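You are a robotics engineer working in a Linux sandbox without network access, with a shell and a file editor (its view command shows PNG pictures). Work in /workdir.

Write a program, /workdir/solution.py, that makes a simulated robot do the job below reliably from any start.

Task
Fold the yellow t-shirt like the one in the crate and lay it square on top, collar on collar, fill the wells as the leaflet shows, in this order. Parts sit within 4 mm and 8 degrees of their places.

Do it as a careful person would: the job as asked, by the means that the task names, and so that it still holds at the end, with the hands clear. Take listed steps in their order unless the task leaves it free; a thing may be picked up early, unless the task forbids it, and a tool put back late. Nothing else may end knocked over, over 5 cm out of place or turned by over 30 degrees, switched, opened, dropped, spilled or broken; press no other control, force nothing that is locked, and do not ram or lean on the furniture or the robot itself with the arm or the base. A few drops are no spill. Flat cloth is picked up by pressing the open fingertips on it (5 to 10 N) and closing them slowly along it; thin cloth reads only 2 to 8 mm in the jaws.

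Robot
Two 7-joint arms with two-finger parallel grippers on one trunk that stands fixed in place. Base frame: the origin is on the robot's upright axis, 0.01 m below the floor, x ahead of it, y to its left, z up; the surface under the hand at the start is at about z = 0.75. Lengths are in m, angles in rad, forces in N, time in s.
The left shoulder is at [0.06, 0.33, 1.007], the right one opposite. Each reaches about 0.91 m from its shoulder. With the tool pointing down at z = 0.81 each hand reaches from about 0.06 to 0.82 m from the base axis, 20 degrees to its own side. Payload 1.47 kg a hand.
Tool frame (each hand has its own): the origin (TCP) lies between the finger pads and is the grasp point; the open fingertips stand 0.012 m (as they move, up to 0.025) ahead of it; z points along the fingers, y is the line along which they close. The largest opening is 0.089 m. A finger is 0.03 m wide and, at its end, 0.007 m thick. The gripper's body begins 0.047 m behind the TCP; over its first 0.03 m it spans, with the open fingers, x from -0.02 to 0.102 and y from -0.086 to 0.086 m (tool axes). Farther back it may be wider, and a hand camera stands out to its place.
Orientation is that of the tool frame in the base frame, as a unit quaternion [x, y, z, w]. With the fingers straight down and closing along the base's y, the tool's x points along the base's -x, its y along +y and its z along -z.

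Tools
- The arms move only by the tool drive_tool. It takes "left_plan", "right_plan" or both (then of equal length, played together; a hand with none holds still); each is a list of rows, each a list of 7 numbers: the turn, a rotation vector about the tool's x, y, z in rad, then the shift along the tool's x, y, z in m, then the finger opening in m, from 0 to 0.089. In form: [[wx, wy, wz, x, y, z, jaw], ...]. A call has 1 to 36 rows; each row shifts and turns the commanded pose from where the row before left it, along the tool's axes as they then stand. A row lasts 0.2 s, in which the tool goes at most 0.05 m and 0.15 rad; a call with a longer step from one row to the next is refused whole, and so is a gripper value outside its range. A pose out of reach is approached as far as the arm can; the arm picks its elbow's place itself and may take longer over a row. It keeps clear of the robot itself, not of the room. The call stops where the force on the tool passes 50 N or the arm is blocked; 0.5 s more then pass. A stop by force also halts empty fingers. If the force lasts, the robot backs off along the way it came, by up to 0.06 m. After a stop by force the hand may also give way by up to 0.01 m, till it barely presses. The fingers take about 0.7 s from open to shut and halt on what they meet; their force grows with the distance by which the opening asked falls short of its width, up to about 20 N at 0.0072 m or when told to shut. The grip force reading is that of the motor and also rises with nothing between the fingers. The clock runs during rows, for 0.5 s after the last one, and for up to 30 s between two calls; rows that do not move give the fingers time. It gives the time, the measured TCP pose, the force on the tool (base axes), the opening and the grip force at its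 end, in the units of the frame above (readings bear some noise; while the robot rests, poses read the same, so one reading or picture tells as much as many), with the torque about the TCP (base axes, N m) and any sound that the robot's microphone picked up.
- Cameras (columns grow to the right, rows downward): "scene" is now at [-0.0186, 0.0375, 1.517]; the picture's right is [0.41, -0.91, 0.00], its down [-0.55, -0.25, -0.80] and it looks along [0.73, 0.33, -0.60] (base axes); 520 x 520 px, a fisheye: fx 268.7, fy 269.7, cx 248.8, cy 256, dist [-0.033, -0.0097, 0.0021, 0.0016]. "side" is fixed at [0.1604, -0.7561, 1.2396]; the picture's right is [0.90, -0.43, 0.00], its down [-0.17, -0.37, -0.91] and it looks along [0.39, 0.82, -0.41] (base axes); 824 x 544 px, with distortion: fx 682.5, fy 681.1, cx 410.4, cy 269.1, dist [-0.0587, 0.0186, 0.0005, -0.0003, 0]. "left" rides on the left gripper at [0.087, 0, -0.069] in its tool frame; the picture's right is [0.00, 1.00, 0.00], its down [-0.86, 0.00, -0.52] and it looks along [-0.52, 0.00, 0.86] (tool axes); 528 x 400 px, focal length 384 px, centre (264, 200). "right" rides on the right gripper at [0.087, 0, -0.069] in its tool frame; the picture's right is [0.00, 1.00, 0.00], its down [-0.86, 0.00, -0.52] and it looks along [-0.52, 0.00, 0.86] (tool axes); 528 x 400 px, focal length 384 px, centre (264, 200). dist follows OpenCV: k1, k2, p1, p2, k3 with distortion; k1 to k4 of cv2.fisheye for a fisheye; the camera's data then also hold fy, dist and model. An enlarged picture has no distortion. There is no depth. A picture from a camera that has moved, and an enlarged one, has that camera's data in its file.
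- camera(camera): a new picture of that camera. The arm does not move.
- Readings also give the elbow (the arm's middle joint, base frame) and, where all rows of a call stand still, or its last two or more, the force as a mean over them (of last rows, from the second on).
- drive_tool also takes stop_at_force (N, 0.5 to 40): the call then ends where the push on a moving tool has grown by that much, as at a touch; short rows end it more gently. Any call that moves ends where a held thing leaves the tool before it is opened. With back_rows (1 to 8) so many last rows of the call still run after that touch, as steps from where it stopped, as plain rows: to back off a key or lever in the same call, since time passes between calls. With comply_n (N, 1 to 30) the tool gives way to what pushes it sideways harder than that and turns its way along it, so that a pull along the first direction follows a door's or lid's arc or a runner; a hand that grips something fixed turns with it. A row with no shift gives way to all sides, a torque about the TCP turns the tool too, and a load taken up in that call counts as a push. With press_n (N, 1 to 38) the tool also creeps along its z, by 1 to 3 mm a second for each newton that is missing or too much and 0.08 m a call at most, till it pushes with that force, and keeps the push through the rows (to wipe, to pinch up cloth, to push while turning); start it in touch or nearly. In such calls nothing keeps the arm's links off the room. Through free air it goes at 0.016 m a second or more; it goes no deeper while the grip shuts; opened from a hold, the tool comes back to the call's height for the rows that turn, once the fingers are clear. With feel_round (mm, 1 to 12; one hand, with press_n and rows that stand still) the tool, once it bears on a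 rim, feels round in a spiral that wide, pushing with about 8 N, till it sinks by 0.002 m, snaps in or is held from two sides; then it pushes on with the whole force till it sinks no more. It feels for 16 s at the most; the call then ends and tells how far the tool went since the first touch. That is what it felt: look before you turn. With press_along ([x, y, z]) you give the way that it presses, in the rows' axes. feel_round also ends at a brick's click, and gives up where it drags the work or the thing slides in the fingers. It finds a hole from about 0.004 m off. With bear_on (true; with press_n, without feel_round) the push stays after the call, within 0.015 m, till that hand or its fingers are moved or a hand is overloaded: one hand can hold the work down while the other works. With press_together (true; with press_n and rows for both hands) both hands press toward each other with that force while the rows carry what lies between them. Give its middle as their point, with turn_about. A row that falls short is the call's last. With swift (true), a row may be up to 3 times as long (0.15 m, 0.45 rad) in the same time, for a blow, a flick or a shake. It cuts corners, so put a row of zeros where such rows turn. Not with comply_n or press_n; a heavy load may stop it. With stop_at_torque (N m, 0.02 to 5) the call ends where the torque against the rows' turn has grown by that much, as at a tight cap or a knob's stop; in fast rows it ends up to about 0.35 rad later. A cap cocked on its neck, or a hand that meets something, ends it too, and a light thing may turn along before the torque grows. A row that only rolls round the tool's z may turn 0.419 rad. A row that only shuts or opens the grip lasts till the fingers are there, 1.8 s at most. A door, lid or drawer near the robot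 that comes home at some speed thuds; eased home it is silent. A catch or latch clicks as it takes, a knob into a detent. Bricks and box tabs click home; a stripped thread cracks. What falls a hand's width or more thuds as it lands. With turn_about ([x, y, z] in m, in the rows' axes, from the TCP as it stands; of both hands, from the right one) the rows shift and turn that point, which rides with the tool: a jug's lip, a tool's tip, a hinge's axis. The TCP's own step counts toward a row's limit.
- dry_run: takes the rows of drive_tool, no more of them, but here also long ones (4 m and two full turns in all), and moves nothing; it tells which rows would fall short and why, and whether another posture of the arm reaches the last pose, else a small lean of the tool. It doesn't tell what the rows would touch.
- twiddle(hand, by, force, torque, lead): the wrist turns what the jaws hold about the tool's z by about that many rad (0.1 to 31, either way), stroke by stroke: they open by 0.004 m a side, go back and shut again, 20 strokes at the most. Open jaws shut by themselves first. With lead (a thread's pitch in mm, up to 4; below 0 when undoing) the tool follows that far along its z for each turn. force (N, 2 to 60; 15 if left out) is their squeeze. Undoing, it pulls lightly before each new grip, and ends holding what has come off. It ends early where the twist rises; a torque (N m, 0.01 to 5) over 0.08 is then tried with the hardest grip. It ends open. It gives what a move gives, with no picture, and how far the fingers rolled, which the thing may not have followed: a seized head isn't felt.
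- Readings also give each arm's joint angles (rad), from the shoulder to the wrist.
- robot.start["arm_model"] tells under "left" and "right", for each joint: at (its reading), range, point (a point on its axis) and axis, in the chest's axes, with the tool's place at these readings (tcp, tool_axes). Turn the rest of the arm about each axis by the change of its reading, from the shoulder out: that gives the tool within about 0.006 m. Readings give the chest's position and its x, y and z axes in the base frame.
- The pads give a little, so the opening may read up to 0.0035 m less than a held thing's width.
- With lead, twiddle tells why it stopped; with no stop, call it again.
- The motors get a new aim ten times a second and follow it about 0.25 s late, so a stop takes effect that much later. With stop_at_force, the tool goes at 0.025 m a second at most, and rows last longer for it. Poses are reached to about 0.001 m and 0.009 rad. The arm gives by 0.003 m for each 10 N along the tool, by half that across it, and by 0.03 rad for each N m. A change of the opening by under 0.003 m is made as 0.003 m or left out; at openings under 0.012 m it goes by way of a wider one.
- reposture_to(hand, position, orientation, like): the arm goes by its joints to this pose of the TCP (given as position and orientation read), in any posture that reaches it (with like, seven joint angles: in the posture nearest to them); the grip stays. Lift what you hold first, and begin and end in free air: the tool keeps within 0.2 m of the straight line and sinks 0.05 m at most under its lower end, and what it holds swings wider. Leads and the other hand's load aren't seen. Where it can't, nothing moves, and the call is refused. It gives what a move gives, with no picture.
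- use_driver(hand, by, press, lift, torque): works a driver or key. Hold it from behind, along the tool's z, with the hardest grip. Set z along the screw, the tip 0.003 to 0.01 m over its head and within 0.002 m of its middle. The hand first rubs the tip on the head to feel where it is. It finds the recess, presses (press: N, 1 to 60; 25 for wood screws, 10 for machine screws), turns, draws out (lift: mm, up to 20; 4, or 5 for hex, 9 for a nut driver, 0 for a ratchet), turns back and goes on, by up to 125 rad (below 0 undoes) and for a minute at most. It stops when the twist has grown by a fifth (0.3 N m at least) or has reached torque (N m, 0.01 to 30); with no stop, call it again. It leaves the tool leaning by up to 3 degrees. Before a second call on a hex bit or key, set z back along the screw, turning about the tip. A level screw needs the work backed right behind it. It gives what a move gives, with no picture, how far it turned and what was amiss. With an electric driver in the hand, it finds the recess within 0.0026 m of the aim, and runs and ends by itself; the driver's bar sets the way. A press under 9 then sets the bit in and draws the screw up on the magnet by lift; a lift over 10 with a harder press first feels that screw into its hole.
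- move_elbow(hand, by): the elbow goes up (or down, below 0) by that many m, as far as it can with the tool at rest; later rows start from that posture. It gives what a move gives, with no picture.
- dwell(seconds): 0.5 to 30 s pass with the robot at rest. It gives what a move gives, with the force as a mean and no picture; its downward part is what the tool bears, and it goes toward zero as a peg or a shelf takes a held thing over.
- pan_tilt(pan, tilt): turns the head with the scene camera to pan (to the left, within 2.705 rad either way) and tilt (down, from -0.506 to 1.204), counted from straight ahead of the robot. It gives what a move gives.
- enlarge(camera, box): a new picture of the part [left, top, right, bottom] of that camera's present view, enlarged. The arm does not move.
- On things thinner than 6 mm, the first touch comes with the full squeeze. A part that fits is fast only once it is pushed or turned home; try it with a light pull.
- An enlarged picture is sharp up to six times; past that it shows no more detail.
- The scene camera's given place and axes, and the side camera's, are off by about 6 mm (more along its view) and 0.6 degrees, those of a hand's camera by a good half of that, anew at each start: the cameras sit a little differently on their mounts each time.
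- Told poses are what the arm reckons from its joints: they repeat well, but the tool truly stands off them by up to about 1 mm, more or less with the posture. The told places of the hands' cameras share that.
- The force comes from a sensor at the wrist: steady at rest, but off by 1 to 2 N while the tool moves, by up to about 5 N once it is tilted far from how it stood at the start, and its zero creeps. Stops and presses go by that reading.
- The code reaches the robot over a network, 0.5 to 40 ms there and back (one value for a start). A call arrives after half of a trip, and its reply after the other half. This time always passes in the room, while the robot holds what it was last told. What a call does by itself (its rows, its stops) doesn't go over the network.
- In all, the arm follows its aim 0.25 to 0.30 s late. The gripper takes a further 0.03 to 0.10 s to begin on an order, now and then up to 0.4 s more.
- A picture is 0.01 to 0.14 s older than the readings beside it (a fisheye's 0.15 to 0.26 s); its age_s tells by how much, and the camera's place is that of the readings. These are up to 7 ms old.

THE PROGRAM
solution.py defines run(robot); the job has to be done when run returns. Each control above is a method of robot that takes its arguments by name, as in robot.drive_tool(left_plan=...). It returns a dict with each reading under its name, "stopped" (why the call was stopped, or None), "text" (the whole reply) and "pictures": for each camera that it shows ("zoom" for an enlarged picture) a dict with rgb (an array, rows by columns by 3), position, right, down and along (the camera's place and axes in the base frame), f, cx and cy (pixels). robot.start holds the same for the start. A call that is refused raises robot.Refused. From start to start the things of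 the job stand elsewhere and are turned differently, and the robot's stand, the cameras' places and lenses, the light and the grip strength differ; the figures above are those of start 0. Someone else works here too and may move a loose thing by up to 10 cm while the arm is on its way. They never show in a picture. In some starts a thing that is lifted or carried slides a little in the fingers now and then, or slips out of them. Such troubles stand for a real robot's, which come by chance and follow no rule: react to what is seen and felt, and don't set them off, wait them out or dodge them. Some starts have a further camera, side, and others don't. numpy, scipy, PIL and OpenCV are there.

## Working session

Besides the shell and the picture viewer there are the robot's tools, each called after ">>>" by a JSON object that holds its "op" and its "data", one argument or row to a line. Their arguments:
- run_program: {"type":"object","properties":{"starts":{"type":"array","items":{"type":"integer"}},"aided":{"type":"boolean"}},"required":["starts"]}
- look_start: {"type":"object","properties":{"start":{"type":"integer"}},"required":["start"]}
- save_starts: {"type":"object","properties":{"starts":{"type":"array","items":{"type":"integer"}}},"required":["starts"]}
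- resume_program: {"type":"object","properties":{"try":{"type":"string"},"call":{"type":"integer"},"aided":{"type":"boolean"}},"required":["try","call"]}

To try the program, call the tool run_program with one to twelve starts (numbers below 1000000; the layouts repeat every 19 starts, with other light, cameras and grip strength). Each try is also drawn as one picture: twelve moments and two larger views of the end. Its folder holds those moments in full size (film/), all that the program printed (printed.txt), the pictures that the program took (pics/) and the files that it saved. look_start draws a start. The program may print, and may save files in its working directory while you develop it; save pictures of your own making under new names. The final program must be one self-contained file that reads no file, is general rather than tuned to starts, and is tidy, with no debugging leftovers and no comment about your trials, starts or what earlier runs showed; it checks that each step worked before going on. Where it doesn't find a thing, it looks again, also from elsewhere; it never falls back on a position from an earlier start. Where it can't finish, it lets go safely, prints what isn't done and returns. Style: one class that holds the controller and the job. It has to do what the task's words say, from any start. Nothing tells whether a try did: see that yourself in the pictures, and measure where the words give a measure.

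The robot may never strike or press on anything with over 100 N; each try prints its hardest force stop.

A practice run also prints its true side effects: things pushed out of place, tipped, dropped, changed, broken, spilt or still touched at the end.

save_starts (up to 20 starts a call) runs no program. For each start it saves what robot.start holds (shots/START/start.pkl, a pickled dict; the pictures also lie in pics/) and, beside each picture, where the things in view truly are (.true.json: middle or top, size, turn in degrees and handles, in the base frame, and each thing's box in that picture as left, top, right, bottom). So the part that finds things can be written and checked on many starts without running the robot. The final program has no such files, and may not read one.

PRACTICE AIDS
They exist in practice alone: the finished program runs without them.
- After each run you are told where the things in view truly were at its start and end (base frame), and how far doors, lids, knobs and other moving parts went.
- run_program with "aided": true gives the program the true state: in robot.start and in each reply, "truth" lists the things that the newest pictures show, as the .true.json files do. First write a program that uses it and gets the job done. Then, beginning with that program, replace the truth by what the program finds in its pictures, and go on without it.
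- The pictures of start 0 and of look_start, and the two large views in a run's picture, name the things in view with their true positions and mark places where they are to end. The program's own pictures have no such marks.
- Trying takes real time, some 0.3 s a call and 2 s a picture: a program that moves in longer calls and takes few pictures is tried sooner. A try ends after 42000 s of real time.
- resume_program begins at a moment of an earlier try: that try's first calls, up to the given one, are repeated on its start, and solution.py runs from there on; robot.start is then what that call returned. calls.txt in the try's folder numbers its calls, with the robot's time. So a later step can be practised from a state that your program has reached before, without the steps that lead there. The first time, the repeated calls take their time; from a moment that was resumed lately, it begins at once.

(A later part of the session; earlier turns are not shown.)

```bash
cd /workdir && cat src/20_see.py src/22_cal.py src/24_fit.py
```

```text
    # ------------------------------------------------------------------ finding the bench, the crate and the parts

    def find_crate(self, shots, guess, span, turn, cell):
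        levels = {RIM: outline(CRATE, CRATE_INSIDE), STRIP: outline(*(part.well for part in PARTS.values()))}
        return next(self.matches(shots, levels, guess, span, np.arange(-turn, turn + 1e-6, 8 * cell), cell))

    def search(self):
        """Look round with both hands until the crate shows. Gives its rough frame."""
        for h, bearings in (('right', (0.3, -0.3)), ('left', (-0.4, 0.1)), ('right', (0.8, -0.9)), ('left', (0.7, -0.9))):
            for bearing in bearings:
                middle = self.shoulder(h)[:2] + 0.64 * ray(bearing)
                frame, score = self.find_crate([self.look(h, middle, 0.64, slant=0.3)], at(middle, 0.0), 0.35, 1.1, 0.003)
                if 0.17 < score < 0.4:
                    frame, score = self.find_crate([self.look(h, frame[:2], 0.6, slant=0.2)], frame, 0.1, 0.3, 0.003)
                if score > 0.3:
                    return frame
            self.park(h)
        raise RuntimeError('the crate is nowhere in sight')

    def find_front_edge(self, shots):
        """A frame on the bench's front edge, with x across it."""
        along = np.arange(-0.45, 0.45, 0.003)
        line = np.stack([0 * along, along], -1), 0 * along
        return next(self.matches(shots, {0.0: line}, np.zeros(3), (0.07, 0.002), np.arange(-0.1, 0.1, 0.004), 0.002))

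    def rebase(self, frame, z=0.0):
        self.origin = self.origin + self.axes.apply(at(frame[:2], z))
        self.axes = self.axes * Rotation.from_euler('z', frame[2])

    def survey(self):
        """Find the crate, calibrate both hand cameras and set the bench frame."""
        self.park(*HANDS)
        crate = self.search()
        self.rebase(at(outward(crate, [-0.28, CRATE[3] / 2]), crate[2]))
        self.park(*HANDS)
        shots, heights = [], []
        for h in HANDS:
            aim = np.array([0.16, np.clip(self.shoulder(h)[1], -0.27, 0.3)])
            views = [self.look(h, aim + offset, *view) for offset, *view in (
                ((0, 0), 0.58, 0, 0), ((0, 0.13), 0.45, 1.4, 0.1), ((0, 0), 0.3, 1.4, 0),
                ((0.1, 0), 0.45, 0, 0.45), ((0, 0), 0.3, -1.4, 0), ((0, -0.13), 0.45, -1.4, 0.1))]
            heights.append(self.calibrate(h, views, aim))
            shots += views
            self.park(h)
        self.rebase(np.zeros(3), min(np.mean(heights), min(heights) + 0.0015))
        edge, score = self.find_front_edge(shots)
        if score < 0.25:
            raise RuntimeError("the bench's edge does not show")
        self.rebase(edge)
        self.crate = np.array([0.28, -CRATE[3] / 2, 0.0])
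        self.locate_crate()

    def locate_crate(self):
        h = self.nearer(self.crate)
        for turn, span in ((0.0, 0.12), (0.7, 0.3), (-0.7, 0.3)):
            shot = self.look(h, self.crate[:2] - [0.03, 0], 0.55, turn)
            frame, score = self.find_crate([shot], self.crate, span, 0.5, 0.003)
            if score > 0.25:
                self.crate = self.find_crate([shot], frame, 0.012, 0.024, 0.001)[0]
                return
        raise RuntimeError('the crate is no longer in sight')

    def take_stock(self, mishaps=()):
        """See which parts sit in their wells, find the others, and stand up again any that has fallen."""
        self.done = [name for name in self.done if name not in PARTS or self.sits(name)]
        self.parts = {name: self.well(name) for name in PARTS if name in self.done}
        barred, self.ruled_out = [(self.crate, CRATE[2:])] + [(frame, (0.03,)) for frame in self.ruled_out], []
        for x, ys in ((0.1, (-0.45, -0.25, -0.05, 0.15)), (0.32, (-0.52, -0.36, -0.2, -0.04)), (0.14, (0.15, 0.4, 0.65)),
                      (0.04, (-0.55, -0.35, -0.15, 0.05))):
            if len(self.parts) < len(PARTS):
                shots = [self.look(self.nearer((x, y)), (x, y), 0.45, slant=0.4) for y in ys]
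                for name in set(PARTS) - set(self.parts):
                    frame = self.find_standing(name, shots, [x + 0.06, np.mean(ys)], (0.2, np.ptp(ys) / 2 + 0.15))
                    if frame is not None and all(beyond(*place, frame[:2]) > 0 for place in barred):
                        self.parts[name] = frame
        for name in PARTS:
            if name not in self.parts:
                self.recover(name, *self.find_fallen(name, mishaps))

    def find_fallen(self, name, mishaps):
        """Look for a part's colours, first where things went wrong, and then closely at what shows them.
        Gives the part's middle and its turn."""
        fits, enough = [(0.0,)], 0.08 if len(PARTS[name].size) == 1 else 0.15
        for xy in [*mishaps, (0.2, -0.36), (0.2, -0.1), (0.2, 0.2), (0.2, 0.5)]:
            for place in islice(self.sightings(name, self.look_around(at(xy, RIM), 0.45)), 4):
                views = self.look_around(place, 0.31)
                fits.append(self.fit_part(name, views, self.fit_part(name, views, place)[1]))
                self.note('FALLEN', name, place, *fits[-1][:2], fits[-1][2].apply(UP))
                if fits[-1][0] > enough + 0.1:
                    break
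            score, *pose = max(fits, key=lambda fit: fit[0])
            if score > enough:
                return pose
        raise RuntimeError('the %s is nowhere in sight' % name)

    def triangulate(self, shots, pixels, valid, slack):
        """Where features (pixels per picture) lie, and by what angles their lines of sight miss them."""
        eyes, lines = map(np.array, zip(*(self.sight(s, p) for s, p in zip(shots, pixels))))
        eyes = eyes + slack
        across = (np.eye(3) - lines[..., None] * lines[..., None, :]) * valid[..., None, None]
        points = np.linalg.solve(across.sum(0), np.einsum('snij,sj->ni', across, eyes)[..., None])[..., 0]
        away = points - eyes[:, None]
        return points, np.einsum('snij,snj->sni', across, away / norm(away)[..., None])[valid]

    def calibrate(self, h, shots, middle):
        """Work out how a hand's camera sits on its mount. Gives the height at which it sees the bench top."""
        cell = 0.0012
        XY = grid(middle - 0.3, middle + 0.3, cell)
        maps, seen = [], []
        for shot in shots:
            grey = np.log(self.sample(shot, shot['rgb'], at(XY, 0.01)).sum(-1, dtype=np.float32) + 30)
            grey = cv2.GaussianBlur(grey, (0, 0), 1.0) - cv2.GaussianBlur(grey, (0, 0), 5)
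            grey /= np.sqrt(cv2.GaussianBlur(grey ** 2, (0, 0), 8)) + 0.01
            maps.append(np.clip(128 + 50 * grey, 0, 255).astype(np.uint8))
            seen.append(cv2.erode((self.sample(shot, self.unhidden(shot), at(XY, 0.01)) > 0.99).astype(np.uint8), disc(16)))
        first = cv2.goodFeaturesToTrack(maps[0], 700, 0.02, 10, mask=seen[0], blockSize=11)
        tracks, valid = [], []
        for image, shown in zip(maps, seen):
            there, found, error = cv2.calcOpticalFlowPyrLK(maps[0], image, first, None, winSize=(23, 23), maxLevel=2)
            back = cv2.calcOpticalFlowPyrLK(image, maps[0], there, None, winSize=(23, 23), maxLevel=2)[0]
            shown = cv2.remap(shown, there, None, cv2.INTER_NEAREST)
            valid.append(((found > 0) & (shown > 0) & (error < 22) & (norm(back - first) < 0.4))[:, 0])
            tracks.append(XY[0, 0] + cell * there[:, 0, ::-1])
        keep = np.sum(valid, 0) >= 3
        if keep.sum() < 25:
            raise RuntimeError('the %s camera shows too little detail' % h)
        valid = np.array(valid)[:, keep]
        pixels = [self.project(shot, at(track[keep], 0.01)) for shot, track in zip(shots, tracks)]
        scatter = np.array([0.003, 0.003, 0.007] + [0.006] * 3 + [0.0008] * 3 * len(shots))

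        def scene(x):
            self.mount[h], slack = np.split(x * scatter, [6])
            return self.triangulate(shots, pixels, valid, slack.reshape(-1, 3))

        best = least_squares(lambda x: np.append(scene(x)[1] / 0.0007, x), 0 * scatter, loss='soft_l1', f_scale=1.5).x
        heights = scene(best)[0][:, 2]
        crowd = (abs(heights - heights[:, None]) < 0.002).sum(1)
        lowest = heights[crowd > 0.5 * crowd.max()].min()
        return np.median(heights[abs(heights - lowest - 0.001) < 0.004])

    def edge_map(self, shots, XY, z):
        """The edges that the pictures show at height z, as vectors at twice their angle."""
        total, count = 0.0, 0.0
        for shot in shots:
            image = cv2.GaussianBlur(shot['rgb'].astype(np.float32), (0, 0), 0.5)
            image = cv2.GaussianBlur(np.log(self.sample(shot, image, at(XY, z)) + 25), (0, 0), 0.7)
            edge = ((np.gradient(image, axis=0) + 1j * np.gradient(image, axis=1)) ** 2).mean(-1)
            seen = cv2.erode(self.sample(shot, self.unhidden(shot), at(XY, z)), disc(3)) > 0.99
            total = total + seen * edge / (abs(edge) + 0.06 * np.sqrt(abs(edge)) + 1e-9)
            count = count + seen
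        return np.dstack([total.real, total.imag]).astype(np.float32) / np.maximum(count, 1, dtype=np.float32)[..., None]

    def matches(self, shots, levels, guess, span, turns=(0.0,), cell=0.001):
        """Frames near guess in which outlines, {height: outline}, lie on edges, best first, with scores up to 1."""
        extent = int(max(norm(points).max() for points, _ in levels.values()) / cell) + 2
        reach = (extent + 4) * cell + np.asarray(span)
        XY = grid(guess[:2] - reach, guess[:2] + reach, cell)
        levels = [(self.edge_map(shots, XY, z), *shape) for z, shape in levels.items()]

        def everywhere(turn, edges, points, normals):
            kernel = np.zeros((2 * extent + 1, 2 * extent + 1, 2), np.float32)
            index = np.round(outward(np.array([extent, extent, turn]), points / cell)).astype(int)
            np.add.at(kernel, tuple(index.T), ray(2 * (normals + turn)) / len(points))
            return sum(cv2.filter2D(edges[..., k], -1, kernel[..., k], borderType=cv2.BORDER_CONSTANT) for k in (0, 1))

        def around(places, turn, edges, points, normals):
            index = (places[:, None] + outward(np.array([0, 0, turn]), points) - XY[0, 0]) / cell
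            found = cv2.remap(edges, index[..., ::-1].astype(np.float32), None, cv2.INTER_CUBIC)
            return (found * ray(2 * (normals + turn))).sum(-1).mean(-1)

        table = np.array([np.mean([everywhere(guess[2] + turn, *level) for level in levels], 0) for turn in turns])
        table[:, (abs(XY - guess[:2]) > span).any(-1)] = -1
        while table.max() > -1:
            k, i, j = np.unravel_index(table.argmax(), table.shape)
            table[:, norm(XY - XY[i, j]) < 0.012] = -1
            places = XY[i, j] + grid([-1.5, -1.5], [1.6, 1.6], 0.15).reshape(-1, 2) * cell
            fine = guess[2] + turns[k] + (np.linspace(-1, 1, 15) * (turns[1] - turns[0]) if len(turns) > 1 else np.zeros(1))
            scores = np.array([np.mean([around(places, turn, *level) for level in levels], 0) for turn in fine])
            k, i = np.unravel_index(scores.argmax(), scores.shape)
            yield np.array([*places[i], fine[k]]), scores.max()

    def tops(self, name, shots, near, span, base=0.0):
        """Frames in which the pictures show the top of a part standing at height base, best first, with their scores."""
        part = PARTS[name]
        turns = np.arange(0, np.pi, 0.1) if len(part.size) > 1 else (0.0,)
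        return self.matches(shots, {base + part.height: outline((0, 0, *part.top))}, at(near[:2], 0.0), span, turns)

    def find_top(self, name, shots, near, base=0.0):
        frame, score = next(self.tops(name, shots, near, 0.02, base))
        self.note('top', name, score)
        return frame if score > 0.4 else None

    def layers(self, name, shots):
        """Each picture with what tells a part in it: brightness, what is not hidden, and the masks of its colours."""
        return [(shot, cv2.GaussianBlur(np.dstack([np.log(shot['rgb'] + np.float32(25)), self.unhidden(shot),
                                                   *map(colours(shot['rgb']).get, LEAVES | PARTS[name].bands)]), (0, 0), 0.7))
                for shot in shots]

    def likeness(self, name, layers, middles, turns, blur):
        """How well a part in each of many poses fits the edges and the colours of the pictures."""
        part, axes, tally = PARTS[name], turns.as_matrix(), 0.0
        ring, normals, top, _ = (a[::2] for size in (part.size, part.top) for a in outline((0, 0, *size)))
        posts, half = ring if len(part.size) == 1 else np.sign(ring) * part.size / 2, part.height / 2
        for shot, image in layers:
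            def seen(points):
                return self.sample(shot, image, middles[:, None] + points @ axes.swapaxes(1, 2))

            eye = (self.camera(shot)[0] - middles)[:, None] @ axes
            facing = np.maximum(((eye[..., :2] - ring) * ray(normals)).sum(-1) / norm(eye), 0)
            aside = (eye[..., 0] * posts[:, 1] - eye[..., 1] * posts[:, 0]) / norm(eye[..., :2] - posts)
            sides = at(posts[np.stack([aside.argmin(1), aside.argmax(1)] * 12, 1)], np.linspace(-0.9, 0.6, 24) * half)
            edge = np.concatenate([sides, at(ring, -half) + 0 * eye, at(top, half) + 0 * eye], 1)
            shown = np.concatenate([facing >= 0, (facing > 0) | (eye[..., 2] < -half), (facing > 0) | (eye[..., 2] > half)], 1)
            across = np.cross(edge - eye, np.concatenate([[UP] * 24, *[at(ray(normals + np.pi / 2), 0.0)] * 2]))
            outer, inner = (seen(edge + side * blur * across / norm(across)[..., None]) for side in (1, -1))
            terms = [(1 - 0.25 / (0.25 + norm((outer - inner)[..., :3])), shown * (outer[..., 3] * inner[..., 3] > 0.98))]
            for k, band in enumerate((LEAVES | part.bands).values()):
                wall = seen(at(np.tile(ring, (5, 1)), np.linspace(*band, 5).repeat(24) * part.height - half))
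                terms.append((wall[..., 4 + k], wall[..., 3] * np.tile(facing, 5)))
            if len(part.size) > 1:      # a carton's ends have the colour of its sides
                end = seen(at(0.6 * top, half) * np.where(UP, np.sign(eye), 1))
                terms[-1] = np.concatenate([terms[-1], (end[..., -1], end[..., 3] * abs(eye[..., 2]) / norm(eye))], -1)
            tally = tally + np.array([((value * weight).sum(1), weight.sum(1) + 0.5) for value, weight in terms])
        edges, leaves, *tints = tally[:, 0] / tally[:, 1]
        enough = np.minimum(tally[0, 1] / 100, 1)
        return enough * edges ** 3 * (1 + leaves) * np.exp(np.log(np.add(tints, 0.03)).mean(0))

    def find_standing(self, name, shots, near, span):
        """The frame in which the pictures show a part standing on the bench, or None."""
        frames, scores = map(np.array, zip(*islice(self.tops(name, shots, near, span), 12)))
        scores *= self.likeness(name, self.layers(name, shots), at(frames[:, :2], PARTS[name].height / 2),
                                Rotation.from_rotvec(frames[:, 2:] * UP), 0.003)
        return frames[scores.argmax()] if scores.max() > (0.02 if len(PARTS[name].size) == 1 else 0.06) else None

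    def fit_part(self, name, shots, near):
        """How well a part fits the pictures near a point, however it lies, with its middle and its turn."""
        layers, chance, found = self.layers(name, shots), np.random.default_rng(0), {}
        for tipped in (0.0, 0.9, np.pi / 2):
            middles = near + chance.normal(0, [0.008, 0.008, 0.015], (1000, 3))
            turns = Rotation.from_euler('zxz', chance.normal([0, tipped, 0], [9, 0.15, 9], (1000, 3)))
            for spread in np.geomspace(0.005, 0.0004, 16):
                scores = self.likeness(name, layers, middles, turns, 0.0015 + spread) * (turns.apply(UP)[:, 2] > -0.6)
                best = np.argsort(-scores)[:30].repeat(8)
                found[tipped] = scores[best[0]], middles[best[0]], turns[best[0]]
                flips = Rotation.from_euler('zx', np.pi * (chance.random((len(best), 2)) < 0.1) * [0.5, 1])
                middles = middles[best] + chance.normal(0, 0.8 * spread, (len(best), 3))
                turns = turns[best] * flips * Rotation.from_rotvec(chance.normal(0, 30 * spread, (len(best), 3)))
        return max(found.values(), key=lambda fit: fit[0])

    def sightings(self, name, shots):
        """Points over the bench at which all pictures that show them have a part's colours, likeliest first."""
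        XY = grid([0.0, -0.62], [0.5, 0.7], 0.007)
        places = np.concatenate([at(XY, z) for z in np.arange(0.02, 0.1, 0.01)])
        total, count = 0.0, 0.0
        for shot in shots:
            masks = colours(cv2.GaussianBlur(shot['rgb'], (0, 0), 1.0))
            spread = 0.015 * shot['f'] / self.camera(shot)[0][2]
            tint = np.mean([np.log(cv2.GaussianBlur(masks[colour].astype(np.float32), (0, 0), spread) + 0.001) for colour in PARTS[name].bands], 0)
            seen = self.sample(shot, self.unhidden(shot), places) > 0.99
            total, count = total + seen * self.sample(shot, tint, places), count + seen
        tint = np.where(count > 2, np.exp(total / np.maximum(count, 1)), 0.0).ravel()
        places, least = places.reshape(-1, 3), max(0.015, 0.3 * tint.max())
        while tint.max() > least:
            yield places[tint.argmax()]
            tint[norm(places - places[tint.argmax()]) < 0.05] = 0
```

```bash
cd /workdir && cat src/30_parts.py
```

```text
    # ------------------------------------------------------------------ handling the parts and the crate

    def well(self, name):
        return at(outward(self.crate, PARTS[name].well[:2]), self.crate[2])

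    def pile(self):
        return at(outward(self.crate, PILE[:2]), self.crate[2])

    def obstacles(self, but=None):
        """Frame, footprint and height of what stands on the bench."""
        things = [(self.crate, CRATE[2:], RIM), (self.pile(), np.add(PILE[2:], 0.02), PILE_TOP + 0.035 * ('shirt' in self.done))]
        if self.cloth is not None and but != 'shirt':
            things.append((*self.box(self.bench[self.cloth]), 0.08))
        return things + [(frame, PARTS[name].size, PARTS[name].height + FLOOR * (name in self.done))
                         for name, frame in self.parts.items() if name != but]

    def clearance(self, way, things):
        """The least distance between the gripper at a way point and the bench or these obstacles."""
        p, R, jaw = way
        hull = [(x, side * (jaw / 2 + y), z) for x in (-0.016, 0, 0.016) for side in (1, -1)
                for y, z in ((0, self.tip(jaw)), (0.008, self.tip(jaw)), (0.014, 0), (0.024, -0.022), (0.041, -0.047))]
        hull += [(x, y, z) for y in (-0.04, 0, 0.04)
                 for x, z in ((-0.02, -0.047), (0.04, -0.047), (0.102, -0.047), (0.115, -0.075), (-0.04, -0.08), (-0.045, -0.12))]
        hull = p + R.apply(hull)
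        return np.min([hull[:, 2]] + [np.maximum(beyond(frame, size, hull[:, :2]), hull[:, 2] - top) for frame, size, top in things])

    def grip_way(self, name, xy, base, yaw, lean, play):
        """The way point that has the fingers round the upper end of a part standing at xy."""
        part = PARTS[name]
        R = tool(yaw, lean)
        pads = self.tips_at(xy, base + max(part.height - 0.04, 0.029), R, part.size[-1])[0] + R.apply(UP * 0.006)
        return at(xy, pads[2]) - R.apply(UP * 0.006), R, min(part.size[-1] + play, WIDE)

    def plan_grip(self, name, goal, base):
        """The hand, the lean, and the tool's headings at a part and at its goal that suit best, or None."""
        plans, things = [], self.obstacles(name)
        for h in HANDS:
            for lean in np.arange(0, 1.1, 0.1):
                ends = []
                for frame, z, play in ((self.parts[name], 0.0, 0.022), (goal, base, 0.01)):
                    options = [(9.0, 0.0)]
                    for yaw in frame[2] + np.arange(0, 6.28, np.pi / (1 if len(PARTS[name].size) > 1 else 12)):
                        turn = abs(wrap(yaw - self.bearing(h, frame)))
                        way = self.grip_way(name, frame[:2], z, yaw, lean, play)
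                        if turn < 2.3 and self.stretch(h, *way[:2]) < WRIST_REACH - 0.008:
                            options.append((0.1 * turn + 150 * max(0.0, (0.001 if z else 0.008) - self.clearance(way, things)), yaw))
                    ends.append(min(options))
                plans.append((ends[0][0] + ends[1][0] + lean + self.distance(h, goal), h, lean, ends[0][1], ends[1][1]))
        return min(plans)[1:] if min(plans)[0] < 4 else None

    def confirm(self, name, shots, within):
        """The frame in which close pictures show a part, if that is near enough to where it was."""
        frame = self.find_top(name, shots, self.parts[name])
        if frame is None:
            self.ruled_out.append(self.parts[name])
        if frame is None or norm(frame[:2] - self.parts[name][:2]) > within:
            raise RuntimeError('the %s is not where it was' % name)
        return frame

    def pick(self, name, h, yaw, lean):
        """Close a hand on a part, after a last look from just above it."""
        p, R, _ = self.grip_way(name, self.parts[name][:2], 0.0, yaw, lean, 0.022)
        self.travel({h: (p + UP * 0.1, R, WIDE)})
        self.confirm(name, [self.picture(h)], 0.005)
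        self.grasp(name, h, p, R, PARTS[name].size[-1])

    def grasp(self, name, h, p, R, width):
        self.go(h, (p + UP * 0.045, R, width + 0.022))
        if self.go(h, (p, R, width + 0.022), stop_at_force=4) or not self.arrived(h, (p, R)):
            self.note('ROUND', self.pose(h)[0] - p, self.last[h + '_wrist_force'], self.last['stopped'])
            raise RuntimeError('the fingers do not get round the ' + name)
        self.go(h, (p, R, width + 0.006), (p, R, width - 0.005), rest=1)
        self.note('grip', name, h, R.apply(UP), self.width(h), self.last[h + '_grip_force'])
        if abs(self.width(h) - width) > 0.004:
            raise RuntimeError('the %s is not in the fingers' % name)
        self.holding.add(h)

    def route(self, name, start, goal):
        """Points, with heights, that take a part to its goal as low as may be."""
        vias = np.vstack([grid([0.03, -0.53], [0.42, 0.64], 0.02).reshape(-1, 2), (start + goal) / 2])
        share = np.linspace(0, 1, 60)[:, None, None]
        path = np.concatenate([start + share * (vias - start), vias + share * (goal - vias)])
        room = norm(PARTS[name].size) / 2 + 0.015
        tops = np.max([top * (beyond(frame, size, path) < room) for frame, size, top in self.obstacles(name)], 0)
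        best = np.argmin(8 * tops.max(0) + norm(vias - start) + norm(vias - goal) + 0.01 * norm(vias - vias[-1]))
        path, tops = path[:, best], tops[:, best]
        steps = np.unique(np.cumsum(norm(np.diff(path, axis=0))) // 0.02, return_index=True)[1]
        return at(path, (tops - 2 * norm(path - path[:, None])).max(1) + 0.013)[[*steps, -1]]

    def carry(self, name, h, goal, yaws, lean, higher=0.0):
        start = self.parts[name][:2]
        path = self.route(name, start, goal[:2])
        ends = (self.bearing(h, xy) + wrap(yaw - self.bearing(h, xy)) for xy, yaw in zip((start, goal), yaws))
        self.go(h, *(self.grip_way(name, p[:2], p[2] + higher, yaw, lean, -0.005) for p, yaw in zip(path, np.linspace(*ends, len(path)))), step=0.03)

    def seat(self, name, h, goal, yaw, lean):
        """Lower the held part into its well; where it meets the edge, try again a little to the side."""
        def way(offset, z):
            return self.grip_way(name, goal[:2] + offset, z, yaw, lean, -0.005)

        def height():
            return self.pose(h)[0][2] - way(0, 0.0)[0][2]

        rings = [0.0014 * ring * ray(yaw + np.pi * (i // 2 / (3 * ring) + i % 2 + 1)) for ring in (1, 2) for i in range(6 * ring)]
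        jams = 0
        for offset in [np.zeros(2)] + rings:
            self.go(h, way(offset, STRIP + 0.006), rest=1)
            if not self.go(h, way(offset, STRIP - 0.007), step=0.0012, stop_at_force=2.5) or height() < STRIP - 0.004:
                self.go(h, way(offset, FLOOR - 0.003), step=0.002, stop_at_force=7)
                self.note('seated', offset, height(), self.last[h + '_wrist_force'])
                if height() < STRIP - 0.009:
                    return True
                jams += 1
            blocked = height() > STRIP + 0.003
            self.note('rim', offset, height())
            self.go(h, way(offset, max(height(), STRIP) + 0.006))
            if blocked or jams == 3:
                break
        return False

    def release(self, h, play):
        self.holding.discard(h)
        self.go(h, self.shifted(h, 0, min(self.width(h) + play, WIDE)), rest=1)
        self.go(h, self.shifted(h, UP * 0.06), step=0.03, slack=np.inf)

    def set_down(self, name, h, goal, way):
        p, R, jaw = way
        self.go(h, (p + UP * 0.018, R, jaw), step=0.03)
        self.go(h, (p - UP * 0.005, R, jaw), step=0.002, stop_at_force=3)
        self.parts[name] = goal
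        self.release(h, 0.014)

    def awkwardness(self, h, way, things):
        """How badly a way point suits an arm, for its reach, the turn of its wrist and the room round the gripper."""
        p, R, _ = way
        ahead = (p - R.apply(UP * WRIST) - self.shoulder(h))[:2] @ ray(self.bearing(h, p))
        turn = abs(self.yaw_of(h, p, R) - self.bearing(h, p))
        short = self.stretch(h, p, R) - WRIST_REACH + 0.01, 0.18 - ahead, turn - 2.7, 0.002 - self.clearance(way, things)
        return 150 * np.maximum(short, 0).sum() + 0.03 * turn ** 2 + 1 + R.apply(UP)[2] + abs(R.apply([0, 1, 0])[2])

    def plan_recovery(self, name, middle, turn, goal):
        """The hand, the width to grip, and way points to take a fallen part and to put it down at a goal:
        upright or, if the arm cannot turn it so far, on its side."""
        part, things, plans = PARTS[name], self.obstacles(name), []

        def way(middle, turn, yaw, lean, width):
            R, up = turn * tool(yaw, lean), max(part.height / 2 - 0.03, 0.004) * np.clip(4 * np.cos(lean) + 0.7, 0, 1)
            return middle + turn.apply(UP * up) - R.apply(UP * 0.006), R, width + 0.02

        for h, lean, across in product(HANDS, np.arange(-2.4, 2.5, 0.12), range(len(part.size))):
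            width, depth = part.size[across - 1], part.size[across]
            takes, puts = [], []
            for yaw, lift in product(np.arange(0, 6.28, np.pi / (1 if len(part.size) > 1 else 24)), (0, 0.005, 0.01, 0.014)):
                take = way(middle + UP * lift, turn, yaw + across * np.pi / 2, lean, width)
                if take[1].apply(UP)[2] < -0.35:
                    takes.append((self.awkwardness(h, take, things) + 40 * lift, take))
            for yaw, tipped in product(self.bearing(h, goal) + np.arange(-2.4, 2.5, 0.3), (0, 0.13, 0.26, np.pi / 2)):
                z = (part.height * np.cos(tipped) + depth * np.sin(tipped)) / 2
                put = way(at(goal[:2], z), tilt(-tipped * np.sign(lean), yaw), yaw, lean, width)
                if put[1].apply(UP)[2] < -0.35:
                    lengthwise = (tipped > 1) * abs(np.cos(yaw - self.bearing(h, goal)))
                    puts.append((self.awkwardness(h, put, things) + min(2 * tipped, 1.5) + lengthwise, put))
            if takes and puts:
                (cost, take), (more, put) = (min(options, key=lambda option: option[0]) for options in (takes, puts))
                plans.append((cost + more, h, width, take, put))
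        cost, *plan = min(plans, key=lambda plan: plan[0])
        self.note('RECOVER', cost, plan[0], plan[2][1].apply(UP), plan[3][1].apply(UP), (plan[3][1] * plan[2][1].inv() * turn).apply(UP), goal)
        if cost > 4:
            raise RuntimeError('there is no way to grip the ' + name)
        return plan

    def recover(self, name, middle, turn):
        """Take a part from however it lies or stands and set it upright on a free spot."""
        self.parts[name] = at(middle[:2], heading(turn.apply([1, 0, 0])))
        foot, upright = middle - UP * PARTS[name].height / 2, turn.apply(UP)[2] > 0.99
        if upright and norm(foot - at(self.well(name)[:2], FLOOR)) < 0.004:
            self.done.append(name)
        elif not upright or foot[2] > 0.006 or beyond(self.crate, CRATE[2:], foot[:2]) < 0:
            goal = self.free_spot(name, (0.05, middle[1]))
            h, width, (p, R, _), (q, S, _) = self.plan_recovery(name, middle, turn, goal)
            self.travel({h: (p + UP * 0.1, R, WIDE)})
            self.grasp(name, h, p, R, width)
            self.go(h, self.shifted(h, UP * 0.09), step=0.02)
            self.travel({h: (q + UP * 0.03, S, self.jaw[h])})
            self.set_down(name, h, goal, (q, S, self.jaw[h]))
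            if (S * R.inv() * turn).apply(UP)[2] < 0.5:
                raise RuntimeError('the %s still lies on its side' % name)

    def intrusion(self, name, points):
        """How far a part standing at these points reaches into the room that the shirt and the crate need."""
        rooms = [(np.array([0.3, self.line + 0.06, 0.0]), (0.8, 0.88))]
        for a, b in pairwise(self.berths.values()):
            rooms += [(frame, np.add(CRATE[2:], 0.016)) for frame in np.linspace(a, b, 4)[1:] if norm(a - b) > 0]
        return norm(PARTS[name].size) / 2 - np.min([beyond(frame, size, points) for frame, size in rooms], 0)

    def free_spot(self, name, near, lasting=True):
        """A place on the bench for a part that is clear of everything and, if it is to last, of the work to come."""
        spots = grid([0.05, -0.53], [0.36, 0.74], 0.01).reshape(-1, 2)
        room = np.min([beyond(frame, size, spots) for frame, size, _ in self.obstacles(name)], 0)
        cost = norm(spots - near) - 30 * np.minimum(room, 0.062)
        cost += 100 * np.maximum(self.intrusion(name, spots), -0.01) if self.berths and lasting else 0.0
        cost += 10 * np.min([[max(0.78, self.distance(h, spot), self.distance(h, self.parts[name])) for spot in spots] for h in HANDS], 0)
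        return at(spots[cost.argmin()], 0.0)

    def plan_move(self, name, goal, base):
        """Like plan_grip; where no grip serves both ends, the part is first set down between the arms."""
        if self.plan_grip(name, goal, base) is None:
            between = self.free_spot(name, (0.05, np.mean([self.shoulder(h)[1] for h in HANDS])), lasting=False)
            if self.plan_grip(name, between, 0.0):
                self.move_part(name, between)
        plan = self.plan_grip(name, goal, base)
        if plan is None:
            raise RuntimeError('there is no way to grip the ' + name)
        return plan

    def move_part(self, name, goal=None):
        """One attempt to take a part to a place on the bench or, without one, into its well."""
        base = FLOOR if goal is None else 0.0
        h = self.plan_move(name, self.well(name) if base else goal, base)[0]
        if base:
            goal = self.locate_well(name, h)
        views = [self.look(h, self.parts[name][:2], 0.27, turn, 0.25, PARTS[name].height) for turn in (1.2, -1.2)]
        self.parts[name] = self.confirm(name, views, 0.03)
        h, lean, *yaws = self.plan_move(name, goal, base)
        frame = self.parts[name]
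        self.pick(name, h, yaws[0], lean)
        self.carry(name, h, goal, yaws, lean)
        if not base:
            return self.set_down(name, h, goal, self.grip_way(name, goal[:2], 0.0, yaws[1], lean, -0.005))
        if not self.seat(name, h, goal, yaws[1], lean):
            self.parts[name] = goal
            self.carry(name, h, frame, yaws[::-1], lean, 0.02)
            self.set_down(name, h, frame, self.grip_way(name, frame[:2], 0.0, yaws[0], lean, -0.005))
            raise RuntimeError('the %s does not go into its well' % name)
        self.release(h, 0.011)

    def locate_well(self, name, h):
        for _ in range(2):
            shots = [self.look(h, self.well(name)[:2], 0.3, turn, 0.0, STRIP) for turn in (1.2, -1.2)]
            empty = [other for other in PARTS if other not in self.done][:2]
            wells = outline(*((*np.subtract(PARTS[other].well[:2], PARTS[name].well[:2]), *PARTS[other].well[2:]) for other in empty))
            frame, score = next(self.matches(shots, {STRIP: wells}, self.well(name), 0.01, cell=0.0007))
            self.note('well', name, frame - self.well(name), score)
            if score > 0.35:
                self.crate = self.crate + frame - self.well(name)
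                return frame
            self.locate_crate()
        raise RuntimeError('the well of the %s does not show' % name)

    def sits(self, name):
        """Whether a part is seen to stand on the floor of its well."""
        well = self.well(name)
        shots = [self.look(self.nearer(well), well[:2], 0.27, turn, slant, FLOOR + PARTS[name].height) for turn, slant in ((0.6, 0), (0, 0.6))]
        frame = self.find_top(name, shots, well, FLOOR)
        self.note('sits', name, None if frame is None else frame - well)
        return frame is not None and norm(frame[:2] - well[:2]) < 0.005

    def wall_grip(self, h, place, yaw, frames):
        """Way points that have a hand on a place of the crate's wall with the crate in each of these frames, or None."""
        for lean in np.arange(0, 1.0, 0.05):
            ways = [self.tips_at(outward(frame, place), 0.013, tool(frame[2] + yaw, lean), 0.0) for frame in frames]
            if max(self.stretch(h, *way[:2]) for way in ways) < WRIST_REACH - 0.008:
                return ways
        return None

    def crate_grip(self, goal):
        """The hand on the wall, and way points from where the crate is toward a goal, as far as the hands reach."""
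        hole, way = PARTS['coffee tin'].well, goal - self.crate
        near, left = np.add(CRATE[2:], CRATE_INSIDE[2:]) / [-4, 4]
        for share in np.arange(1, min(0.9, 0.03 / norm(way[:2])), -0.1):
            frames = self.crate, self.crate + share * way
            ways = dict(left=self.wall_grip('left', (hole[0], left), 0.0, frames),
                        right=[self.tips_at(outward(frame, hole[:2]), 0.014, tool(frame[2]), 0.026) for frame in frames])
            if ways['left'] and max(self.stretch('right', *pin[:2]) for pin in ways['right']) < WRIST_REACH:
                return 'left', ways
        for h in HANDS:
            grip = ((0.0, left), 0.0) if abs(way[1]) > 0.5 * abs(way[0]) else ((near, -0.02), -OUTWARD[h])
            ways = self.wall_grip(h, *grip, (self.crate, self.crate + min(1.0, 0.07 / norm(way[:2])) * way))
            if ways:
                return h, {h: ways}
        raise RuntimeError('the crate is out of reach')

    def slide_crate(self, goal):
        """Slide the crate to a frame, with one hand on its wall and the fingers of the other in a well."""
        for _ in range(7):
            if norm(self.crate[:2] - goal[:2]) < 0.012:
                return
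            h, ways = self.crate_grip(goal)
            self.travel({k: (w[0][0] + UP * 0.035, w[0][1], 0.024 if k == h else 0.014) for k, w in ways.items()})
            if self.move({k: [(*w[0][:2], self.jaw[k])] for k, w in ways.items()}, 0.004, stop_at_force=5):
                raise RuntimeError('the fingers do not get a hold on the crate')
            self.move({k: w[:1] for k, w in ways.items()}, rest=1)
            if not 0.004 < self.width(h) < 0.012:
                raise RuntimeError("the crate's wall is not in the fingers")
            stuck = self.move({k: w[1:] for k, w in ways.items()}, stop_at_force=18)
            self.note('slid', self.crate, stuck, [self.last[k + '_wrist_force'] for k in ways])
            self.move({k: [self.shifted(k, UP * z, 0.022) for z in (0, 0, 0.05)] for k in ways}, 0.03)
            self.crate = self.crate + at((self.pose(h)[0] - ways[h][0][0])[:2], 0.0)
            self.locate_crate()
            if stuck:
                break
        raise RuntimeError('the crate does not slide')
```

```bash
cd /workdir && cat src/40_clothsee.py src/60_job.py
```

```text
    # ------------------------------------------------------------------ seeing the shirt

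    def cloth_in(self, shots):
        """Mask of the largest piece of shirt that the pictures show on the bench, or None. Glare beside yellow counts as yellow."""
        votes, count, places = 0.0, 0.0, at(self.bench, 0.005)
        for shot in shots:
            tint = colours(cv2.GaussianBlur(shot['rgb'], (0, 0), 0.8))
            yellow, glare = (self.sample(shot, tint[name].astype(np.float32), places) for name in ('yellow', 'glare'))
            seen = self.sample(shot, self.unhidden(shot), places) > 0.99
            votes = votes + seen * (yellow + glare * (cv2.blur(yellow, (41, 41)) > 0.05) * (self.bench[..., 0] < HEM))
            count = count + seen
        mask = (votes > 0.6 * count) & (self.bench[..., 0] > 0) & (beyond(self.crate, CRATE[2:], self.bench) > 0.012)
        pieces = blobs(cv2.morphologyEx(mask.astype(np.uint8), cv2.MORPH_OPEN, disc(1)))
        return binary_fill_holes(pieces[0]) if pieces and pieces[0].sum() * CELL ** 2 > 0.012 else None

    def observe(self, middle, distance=0.6):
        """Map the shirt on the bench from two sides. Gives the points that it covers."""
        aims = [np.add(middle, [0, side * 0.2 * distance]) for side in (1, -1)]
        self.shots = [self.look('left', aim, distance, -self.bearing('left', aim)) for aim in aims]
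        self.cloth = self.cloth_in(self.shots)
        if self.cloth is None:
            raise RuntimeError('the shirt is nowhere in sight')
        return self.bench[self.cloth]

    def print_shows(self, point):
        """Whether the head sees the shirt's print near a point."""
        point = self.axes.apply(point) + self.origin
        way = point - [0, 0, 1.52]
        self.robot.pan_tilt(pan=heading(way), tilt=float(np.arctan2(-way[2], norm(way[:2]))))
        shot = self.robot.enlarge(camera='scene', box=[205, 205, 305, 305])['pictures']['zoom']
        v = np.array([shot['right'], shot['down'], shot['along']]) @ (point - shot['position'])
        tint = colours(cv2.GaussianBlur(shot['rgb'], (0, 0), 1.5))
        near = norm((np.argwhere(tint['red'] | tint['green'])[:, ::-1] - [shot['cx'], shot['cy']]) * v[2] / shot['f'] - v[:2]) < 0.07
        self.note('print', near.sum() * (v[2] / shot['f']) ** 2 * 1e4)
        return near.sum() * (v[2] / shot['f']) ** 2 > 0.0001

    def tints(self, places, plain):
        """Where among places the last pictures show the shirt's yellow and its print's red, going by a plain part of it.
        Where the sun bleaches the picture, yellow cannot be told from wood and is left out."""
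        rgb = np.array([cv2.GaussianBlur(self.sample(shot, shot['rgb'], places), (0, 0), 1) for shot in self.shots])
        seen = np.array([cv2.erode(self.sample(shot, self.unhidden(shot), places), disc(3)) > 0.99 for shot in self.shots])
        yellow, red = (np.log(rgb + 4.0) @ weights for weights in ([-1.5, 2.5, -1], [1, -1.2, 0.2]))
        clear = seen & (rgb[..., 2] < 160)
        return (((yellow > np.median([0.37, *yellow[plain & clear]]) - 0.2) & clear).any(0),
                ((red > np.median(red[plain & seen]) + 0.24) & seen).any(0))

    def face_up(self):
        """Whether the last pictures show the print on the shirt."""
        inner = cv2.erode(self.cloth.astype(np.uint8), disc(10)) > 0
        return self.tints(at(self.bench, 0.005), inner)[1][inner].sum() > BERRIES

    def find_packet(self):
        """The frame of the folded shirt."""
        self.folded = False
        cloth = self.observe((0.16, self.fold_line), 0.45)
        frame, size = self.box(cloth)
        self.note('PACKET', frame, size, len(cloth) * CELL ** 2 / np.prod(size))
        if abs(size - PILE[2:]).max() > 0.04 or len(cloth) * CELL ** 2 < 0.82 * np.prod(size):
            raise RuntimeError('the halves do not lie on each other')
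        self.folded = True
        return frame

    def inspect_pile(self):
        """How far the cloth passes the pile's edges, [[far, left], [near, right]], and the points of its print's red."""
        pile, z, XY = self.pile(), PILE_TOP + 0.014, grid([-0.22, -0.22], [0.22, 0.22], CELL)
        self.shots = [self.look(self.nearer(pile), pile[:2], 0.45, turn, 0.0, z) for turn in (0.6, -0.6)]
        yellow, red = self.tints(at(outward(pile, XY), z), norm(XY) < 0.09)
        yellow |= beyond(np.zeros(3), PILE[2:], XY) < -0.01
        cloth = XY[blobs(cv2.morphologyEx(yellow.astype(np.uint8), cv2.MORPH_OPEN, disc(2)))[0]]
        berries = XY[red & (norm(XY) < 0.08)]
        over = np.array([cloth.max(0), -cloth.min(0)]) - np.divide(PILE[2:], 2) - 1.5 * CELL
        self.note('OVER', over.ravel(), len(berries) * CELL ** 2, np.median(berries, 0))
        return over, berries

    def find_hem(self, limit):
        """The frame of the strip's hem, as the hands see it beyond a depth while they hold the shoulders over it."""
        self.shots = [self.picture(h) for h in HANDS]
        mask = 0
        for shot in self.shots:
            yellow = colours(cv2.GaussianBlur(shot['rgb'], (0, 0), 1.5))['yellow'].astype(np.uint8)
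            fingers = (np.array([[-0.1, 0.08], [0.1, 1.0]]) * shot['f'] + shot['centre']).astype(int)
            mask = mask | self.sample(shot, cv2.rectangle(yellow, *fingers.tolist(), 0, -1), at(self.bench, 0.012))
        mask &= (self.bench[..., 0] > limit) & (beyond(self.crate, CRATE[2:], self.bench) > 0.012)
        pieces = [piece for piece in blobs(cv2.morphologyEx(mask, cv2.MORPH_OPEN, disc(4))) if piece.sum() * CELL ** 2 > 0.0005]
        if not pieces:
            raise RuntimeError('the hem does not show')
        cloth = self.bench[np.any(pieces, 0)]
        ys = cloth[:, 1].mean() + np.linspace(-0.05, 0.05, 11)
        slope = np.polyfit(ys, [np.max(cloth[:, 0] * (abs(cloth[:, 1] - y) < 0.005)) for y in ys], 1)[0]
        frame = at(cloth.mean(0), np.clip(-0.7 * slope, -0.25, 0.25))
        x, y = inward(frame, cloth).T
        end = np.percentile(x, 98)
        return at(outward(frame, [end, np.percentile(y[x > end - 0.05], [1, 99]).mean()]), frame[2])

    def outside(self, points):
        """How far points lie outside the shirt as it was last mapped; below 0 inside it."""
        out, inside = (cv2.distanceTransform(m.astype(np.uint8), cv2.DIST_L2, 5) for m in (~self.cloth, self.cloth))
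        index = ((points - self.bench[0, 0]) / CELL).astype(np.float32)
        return CELL * cv2.remap(out - inside, index[None, :, ::-1], None, cv2.INTER_LINEAR, borderMode=cv2.BORDER_REPLICATE)[0]

    def fit_shirt(self):
        """The frame of the spread shirt, and how far its body and its top are from lying flat."""
        half = np.concatenate([np.linspace(a, b, int(norm(b - a) / 0.01), endpoint=False) for a, b in zip(SHIRT, SHIRT[1:])])
        edge = np.concatenate([half, half * [1, -1]])
        body = edge[:, 0] > -0.24
        cloth = self.bench[self.cloth]

        def fit(turn):
            x, y = inward(np.array([0, 0, turn]), cloth).T
            hem = np.percentile(x, 99)
            start = at(outward(np.array([0, 0, turn]), [hem, y[x > hem - 0.2].mean()]), turn)
            frame = least_squares(lambda v: self.outside(outward(start + v - 1, edge[body])), np.ones(3),
                                  loss='soft_l1', f_scale=0.003, diff_step=0.003).x - 1 + start
            off = abs(self.outside(outward(frame, edge)))
            return frame, np.percentile(off[body], 95), np.percentile(off[~body], 90)

        return min(map(fit, (0.0, -0.3, -0.6)), key=lambda result: result[1])

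    @staticmethod
    def corner(cloth, tip, inset=0.008):
        """Where and with what heading of the tool to pinch a corner of the cloth."""
        out = unit(tip - cloth[norm(cloth - tip) < 0.05].mean(0))
        return tip - inset * out, wrap(heading(out) + np.pi / 2, np.pi)

    def inland(self, point):
        """The direction that leads from a point of the shirt's edge into it."""
        cloth = self.bench[self.cloth]
        return unit(cloth[np.argsort(norm(cloth - point))[:600]].mean(0) - point)

    def cuffs(self, cloth):
        """Where and how to pinch the cuffs of a shirt that was spread by two tips, or None. They are those two if the hem
        lies broad across the far side. If one tip lies there, well off the middle, the shirt was held by a diagonal."""
        left, right = (cloth[np.argmax(cloth @ [-0.3, side])] for side in (1, -1))
        x, y = inward(at((left + right) / 2, heading(left - right) - np.pi / 2), cloth).T
        far = x > x.max() - 0.05
        if norm(left - right) < 0.45 or x.max() < 0.11:
            return None
        if np.ptp(y[far]) < 0.28:
            side = np.sign(y[far].mean())
            tip = np.argmax(x + 0.25 * side * y)
            if abs(y[tip]) < 0.05 or (side < 0 and self.distance('right', cloth[tip]) > 1.02):
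                return None
            left, right = (cloth[tip], right) if side > 0 else (left, cloth[tip])
        return dict(left=self.corner(cloth, left), right=self.corner(cloth, right))

    @staticmethod
    def loose_end(cloth):
        """Where and how to pinch the end that sticks farthest out of a heap."""
        out = cloth - cloth.mean(0)
        tip = cloth[np.argmax(norm(out) + 0.3 * out[:, 1])]
        lobe = norm(cloth - tip) < 0.06
        way = ray(heading(out[lobe & (norm(out) > norm(out[lobe]).max() - 0.024)].mean(0)) - 0.06)
        return cloth.mean(0) + way * ((out[lobe] @ way).max() - 0.013), wrap(heading(way) + np.pi / 2, np.pi)

    def fan_tips(self, cloth):
        """Where and how to pinch the apex of the fanned shirt and the end of its nearest long lobe."""
        apex = cloth[cloth[:, 1].argmax()]
        away, angle = norm(cloth - apex), np.arctan2(cloth[:, 0] - apex[0], apex[1] - cloth[:, 1])
        angles = np.arange(-1.2, 1.2, 0.01)
        reach = np.array([away[abs(angle - a) < 0.01].max(initial=0) for a in angles])
        long = np.minimum(np.where(reach == maximum_filter1d(reach, 9), 0.45, 0.495), away.max() - 0.035)
        cuff = cloth[np.argmax(away * (angle < angles[np.argmax(reach > long)] + 0.07))]
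        return dict(left=self.corner(cloth, apex), right=self.corner(cloth, cuff))

    @staticmethod
    def box(cloth):
        """Frame and size of the smallest rectangle round the cloth that lies roughly along the bench's axes."""
        boxes = []
        for turn in np.arange(-0.5, 0.5, 0.01):
            low, high = np.percentile(inward(np.array([0, 0, turn]), cloth), [0.5, 99.5], axis=0)
            boxes.append((np.prod(high - low), turn, outward(np.array([0, 0, turn]), (low + high) / 2), high - low))
        _, turn, middle, size = min(boxes)
        return at(middle, turn), size

    # ------------------------------------------------------------------ the job

    def withdraw(self):
        """Put down whatever is still held, open the hands and take them out of the way."""
        laden = [h for h in HANDS if h in self.holding and self.width(h) > self.jaw[h] + 0.0006][:1]
        for h in set(HANDS) - self.parked - set(laden):
            self.release(h, 0.014)
            self.park(h)
        for h in laden:
            tips = self.fingertips(h)
            if self.jaw[h] == 0 and (tips[2] > 0.03 or tips[0] < 0):
                self.lay_aside(h)
            self.holding.discard(h)
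            self.go(h, self.shifted(h, -UP * max(0.0, self.fingertips(h)[2] - 0.02)), stop_at_force=3, slack=np.inf)
            self.release(h, 0.014)
            self.park(h)

    def persist(self, step, *arguments, tries=4):
        """Do a step; where it goes wrong, withdraw, look at everything anew and try it again."""
        for attempt in range(tries):
            try:
                if attempt:
                    mishaps = [self.pose(h)[0][:2] for h in set(HANDS) - self.parked]
                    self.withdraw()
                    if self.line is not None:
                        self.locate_crate()
                        self.take_stock(mishaps)
                return step(*arguments)
            except (RuntimeError, self.robot.Refused) as trouble:
                if attempt == tries - 1:
                    raise
                print('Trying again:', trouble)
                self.trouble()

    def plan_bench(self):
        """Choose where to spread and halve the shirt, and where to have the crate meanwhile, for both hands to reach.
        The berths are the crate's frames along its track: to be filled, as found, out of the way, and to take the shirt."""
        def slid(x, y):
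            return at(outward(self.crate, [x, y]), self.crate[2])

        def cost(plan):
            x, y, line = plan
            short = [self.distance(h, outward(slid(x, y), [0.122, PILE[1] + SIDE[h] * 0.075])) - 0.89 for h in HANDS]
            short += [self.distance('right', (self.draw_depth(line) + 0.41, line - 0.075)) - 0.845, 5 * (wall + y + 0.169 - line)]
            return 20 * np.maximum(short, 0).sum() + 0.1 * (y != aside) + 0.3 * (y + abs(line - self.line)) + 0.2 * (x < 0) - 2 * x

        wall, shifts = self.crate[1] + CRATE[3] / 2, np.arange(0, -0.255, -0.01)
        far = np.array([self.distance('right', (0.25, wall + shift + 0.22)) for shift in shifts])
        aside = 0.0 if far[0] < 0.89 else shifts[np.argmin(abs(far - 0.84))]
        self.line = np.clip(self.shoulder('left')[1] - 0.13, wall + aside + 0.31, wall + aside + (0.31 if aside else 0.4))
        x, y, self.fold_line = min(product(np.arange(0, -0.21, -0.04), aside + np.arange(0, 0.27, 0.02),
                                           self.line + np.arange(-0.14, 0.11, 0.02)), key=cost)
        last = self.well('soap carton')
        nearer = -0.03 * (self.distance(self.nearer(last), last) > 0.81)
        self.berths = dict(fill=slid(nearer, 0), home=slid(0, 0), aside=slid(0, aside), bend=slid(0, y), load=slid(x, y))
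        self.note('PLAN', aside, x, y, self.line, self.fold_line, cost((x, y, self.fold_line)))

    def make_room(self):
        """Move aside the parts that are in the way, and the crate if need be."""
        self.observe((0.22, self.berths['home'][1] + 0.6))
        if not self.parts:
            self.take_stock()
        for name in sorted(self.parts, key=lambda name: self.parts[name][1]):
            if self.intrusion(name, self.parts[name][:2]) > 0:
                self.move_part(name, self.free_spot(name, self.parts[name][:2]))
        self.slide_crate(self.berths['aside'])

    def pack_shirt(self):
        if not self.folded:
            if norm(self.crate[:2] - self.berths['aside'][:2]) > 0.025 or self.cloth is None:
                self.fetch_shirt()
                self.bring_crate(self.berths['aside'])
            self.fold_sides(self.unfold())
            self.fold_in_half()
        self.bring_crate(self.berths['load'])
        self.lay_on_pile()
        self.check_pile()
        self.done.append('shirt')

    def bring_crate(self, berth):
        """Slide the crate to a berth, going along the bench only at the depth at which it was found."""
        self.locate_crate()
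        home = self.berths['home']
        ys = [inward(home, frame[:2])[1] for frame in (self.crate, berth)]
        for y in ys if abs(ys[0] - ys[1]) > 0.02 else ():
            self.persist(self.slide_crate, at(outward(home, [0, y]), home[2]))
        self.persist(self.slide_crate, berth)

    def fill_wells(self):
        for name in PARTS:
            if name not in self.done:
                self.move_part(name)
                self.done.append(name)
                self.parts[name] = self.well(name)
                if not self.sits(name):
                    raise RuntimeError('the %s does not sit in its well' % name)

    def work(self):
        self.persist(self.survey, tries=3)
        self.plan_bench()
        self.persist(self.make_room, tries=8)
        self.persist(self.pack_shirt, tries=self.V.get('tries', 4))
        self.bring_crate(self.berths['fill'])
        self.berths = {}
        self.persist(self.fill_wells, tries=14)

    def run(self):
        for step in self.work, self.withdraw:
            try:
                step()
            except (RuntimeError, self.robot.Refused) as trouble:
                print('Stopped:', trouble)
        missing = [name for name in ('shirt', *PARTS) if name not in self.done]
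        print('Not packed: ' + ', '.join(missing) if missing else 'The crate is packed.')
```

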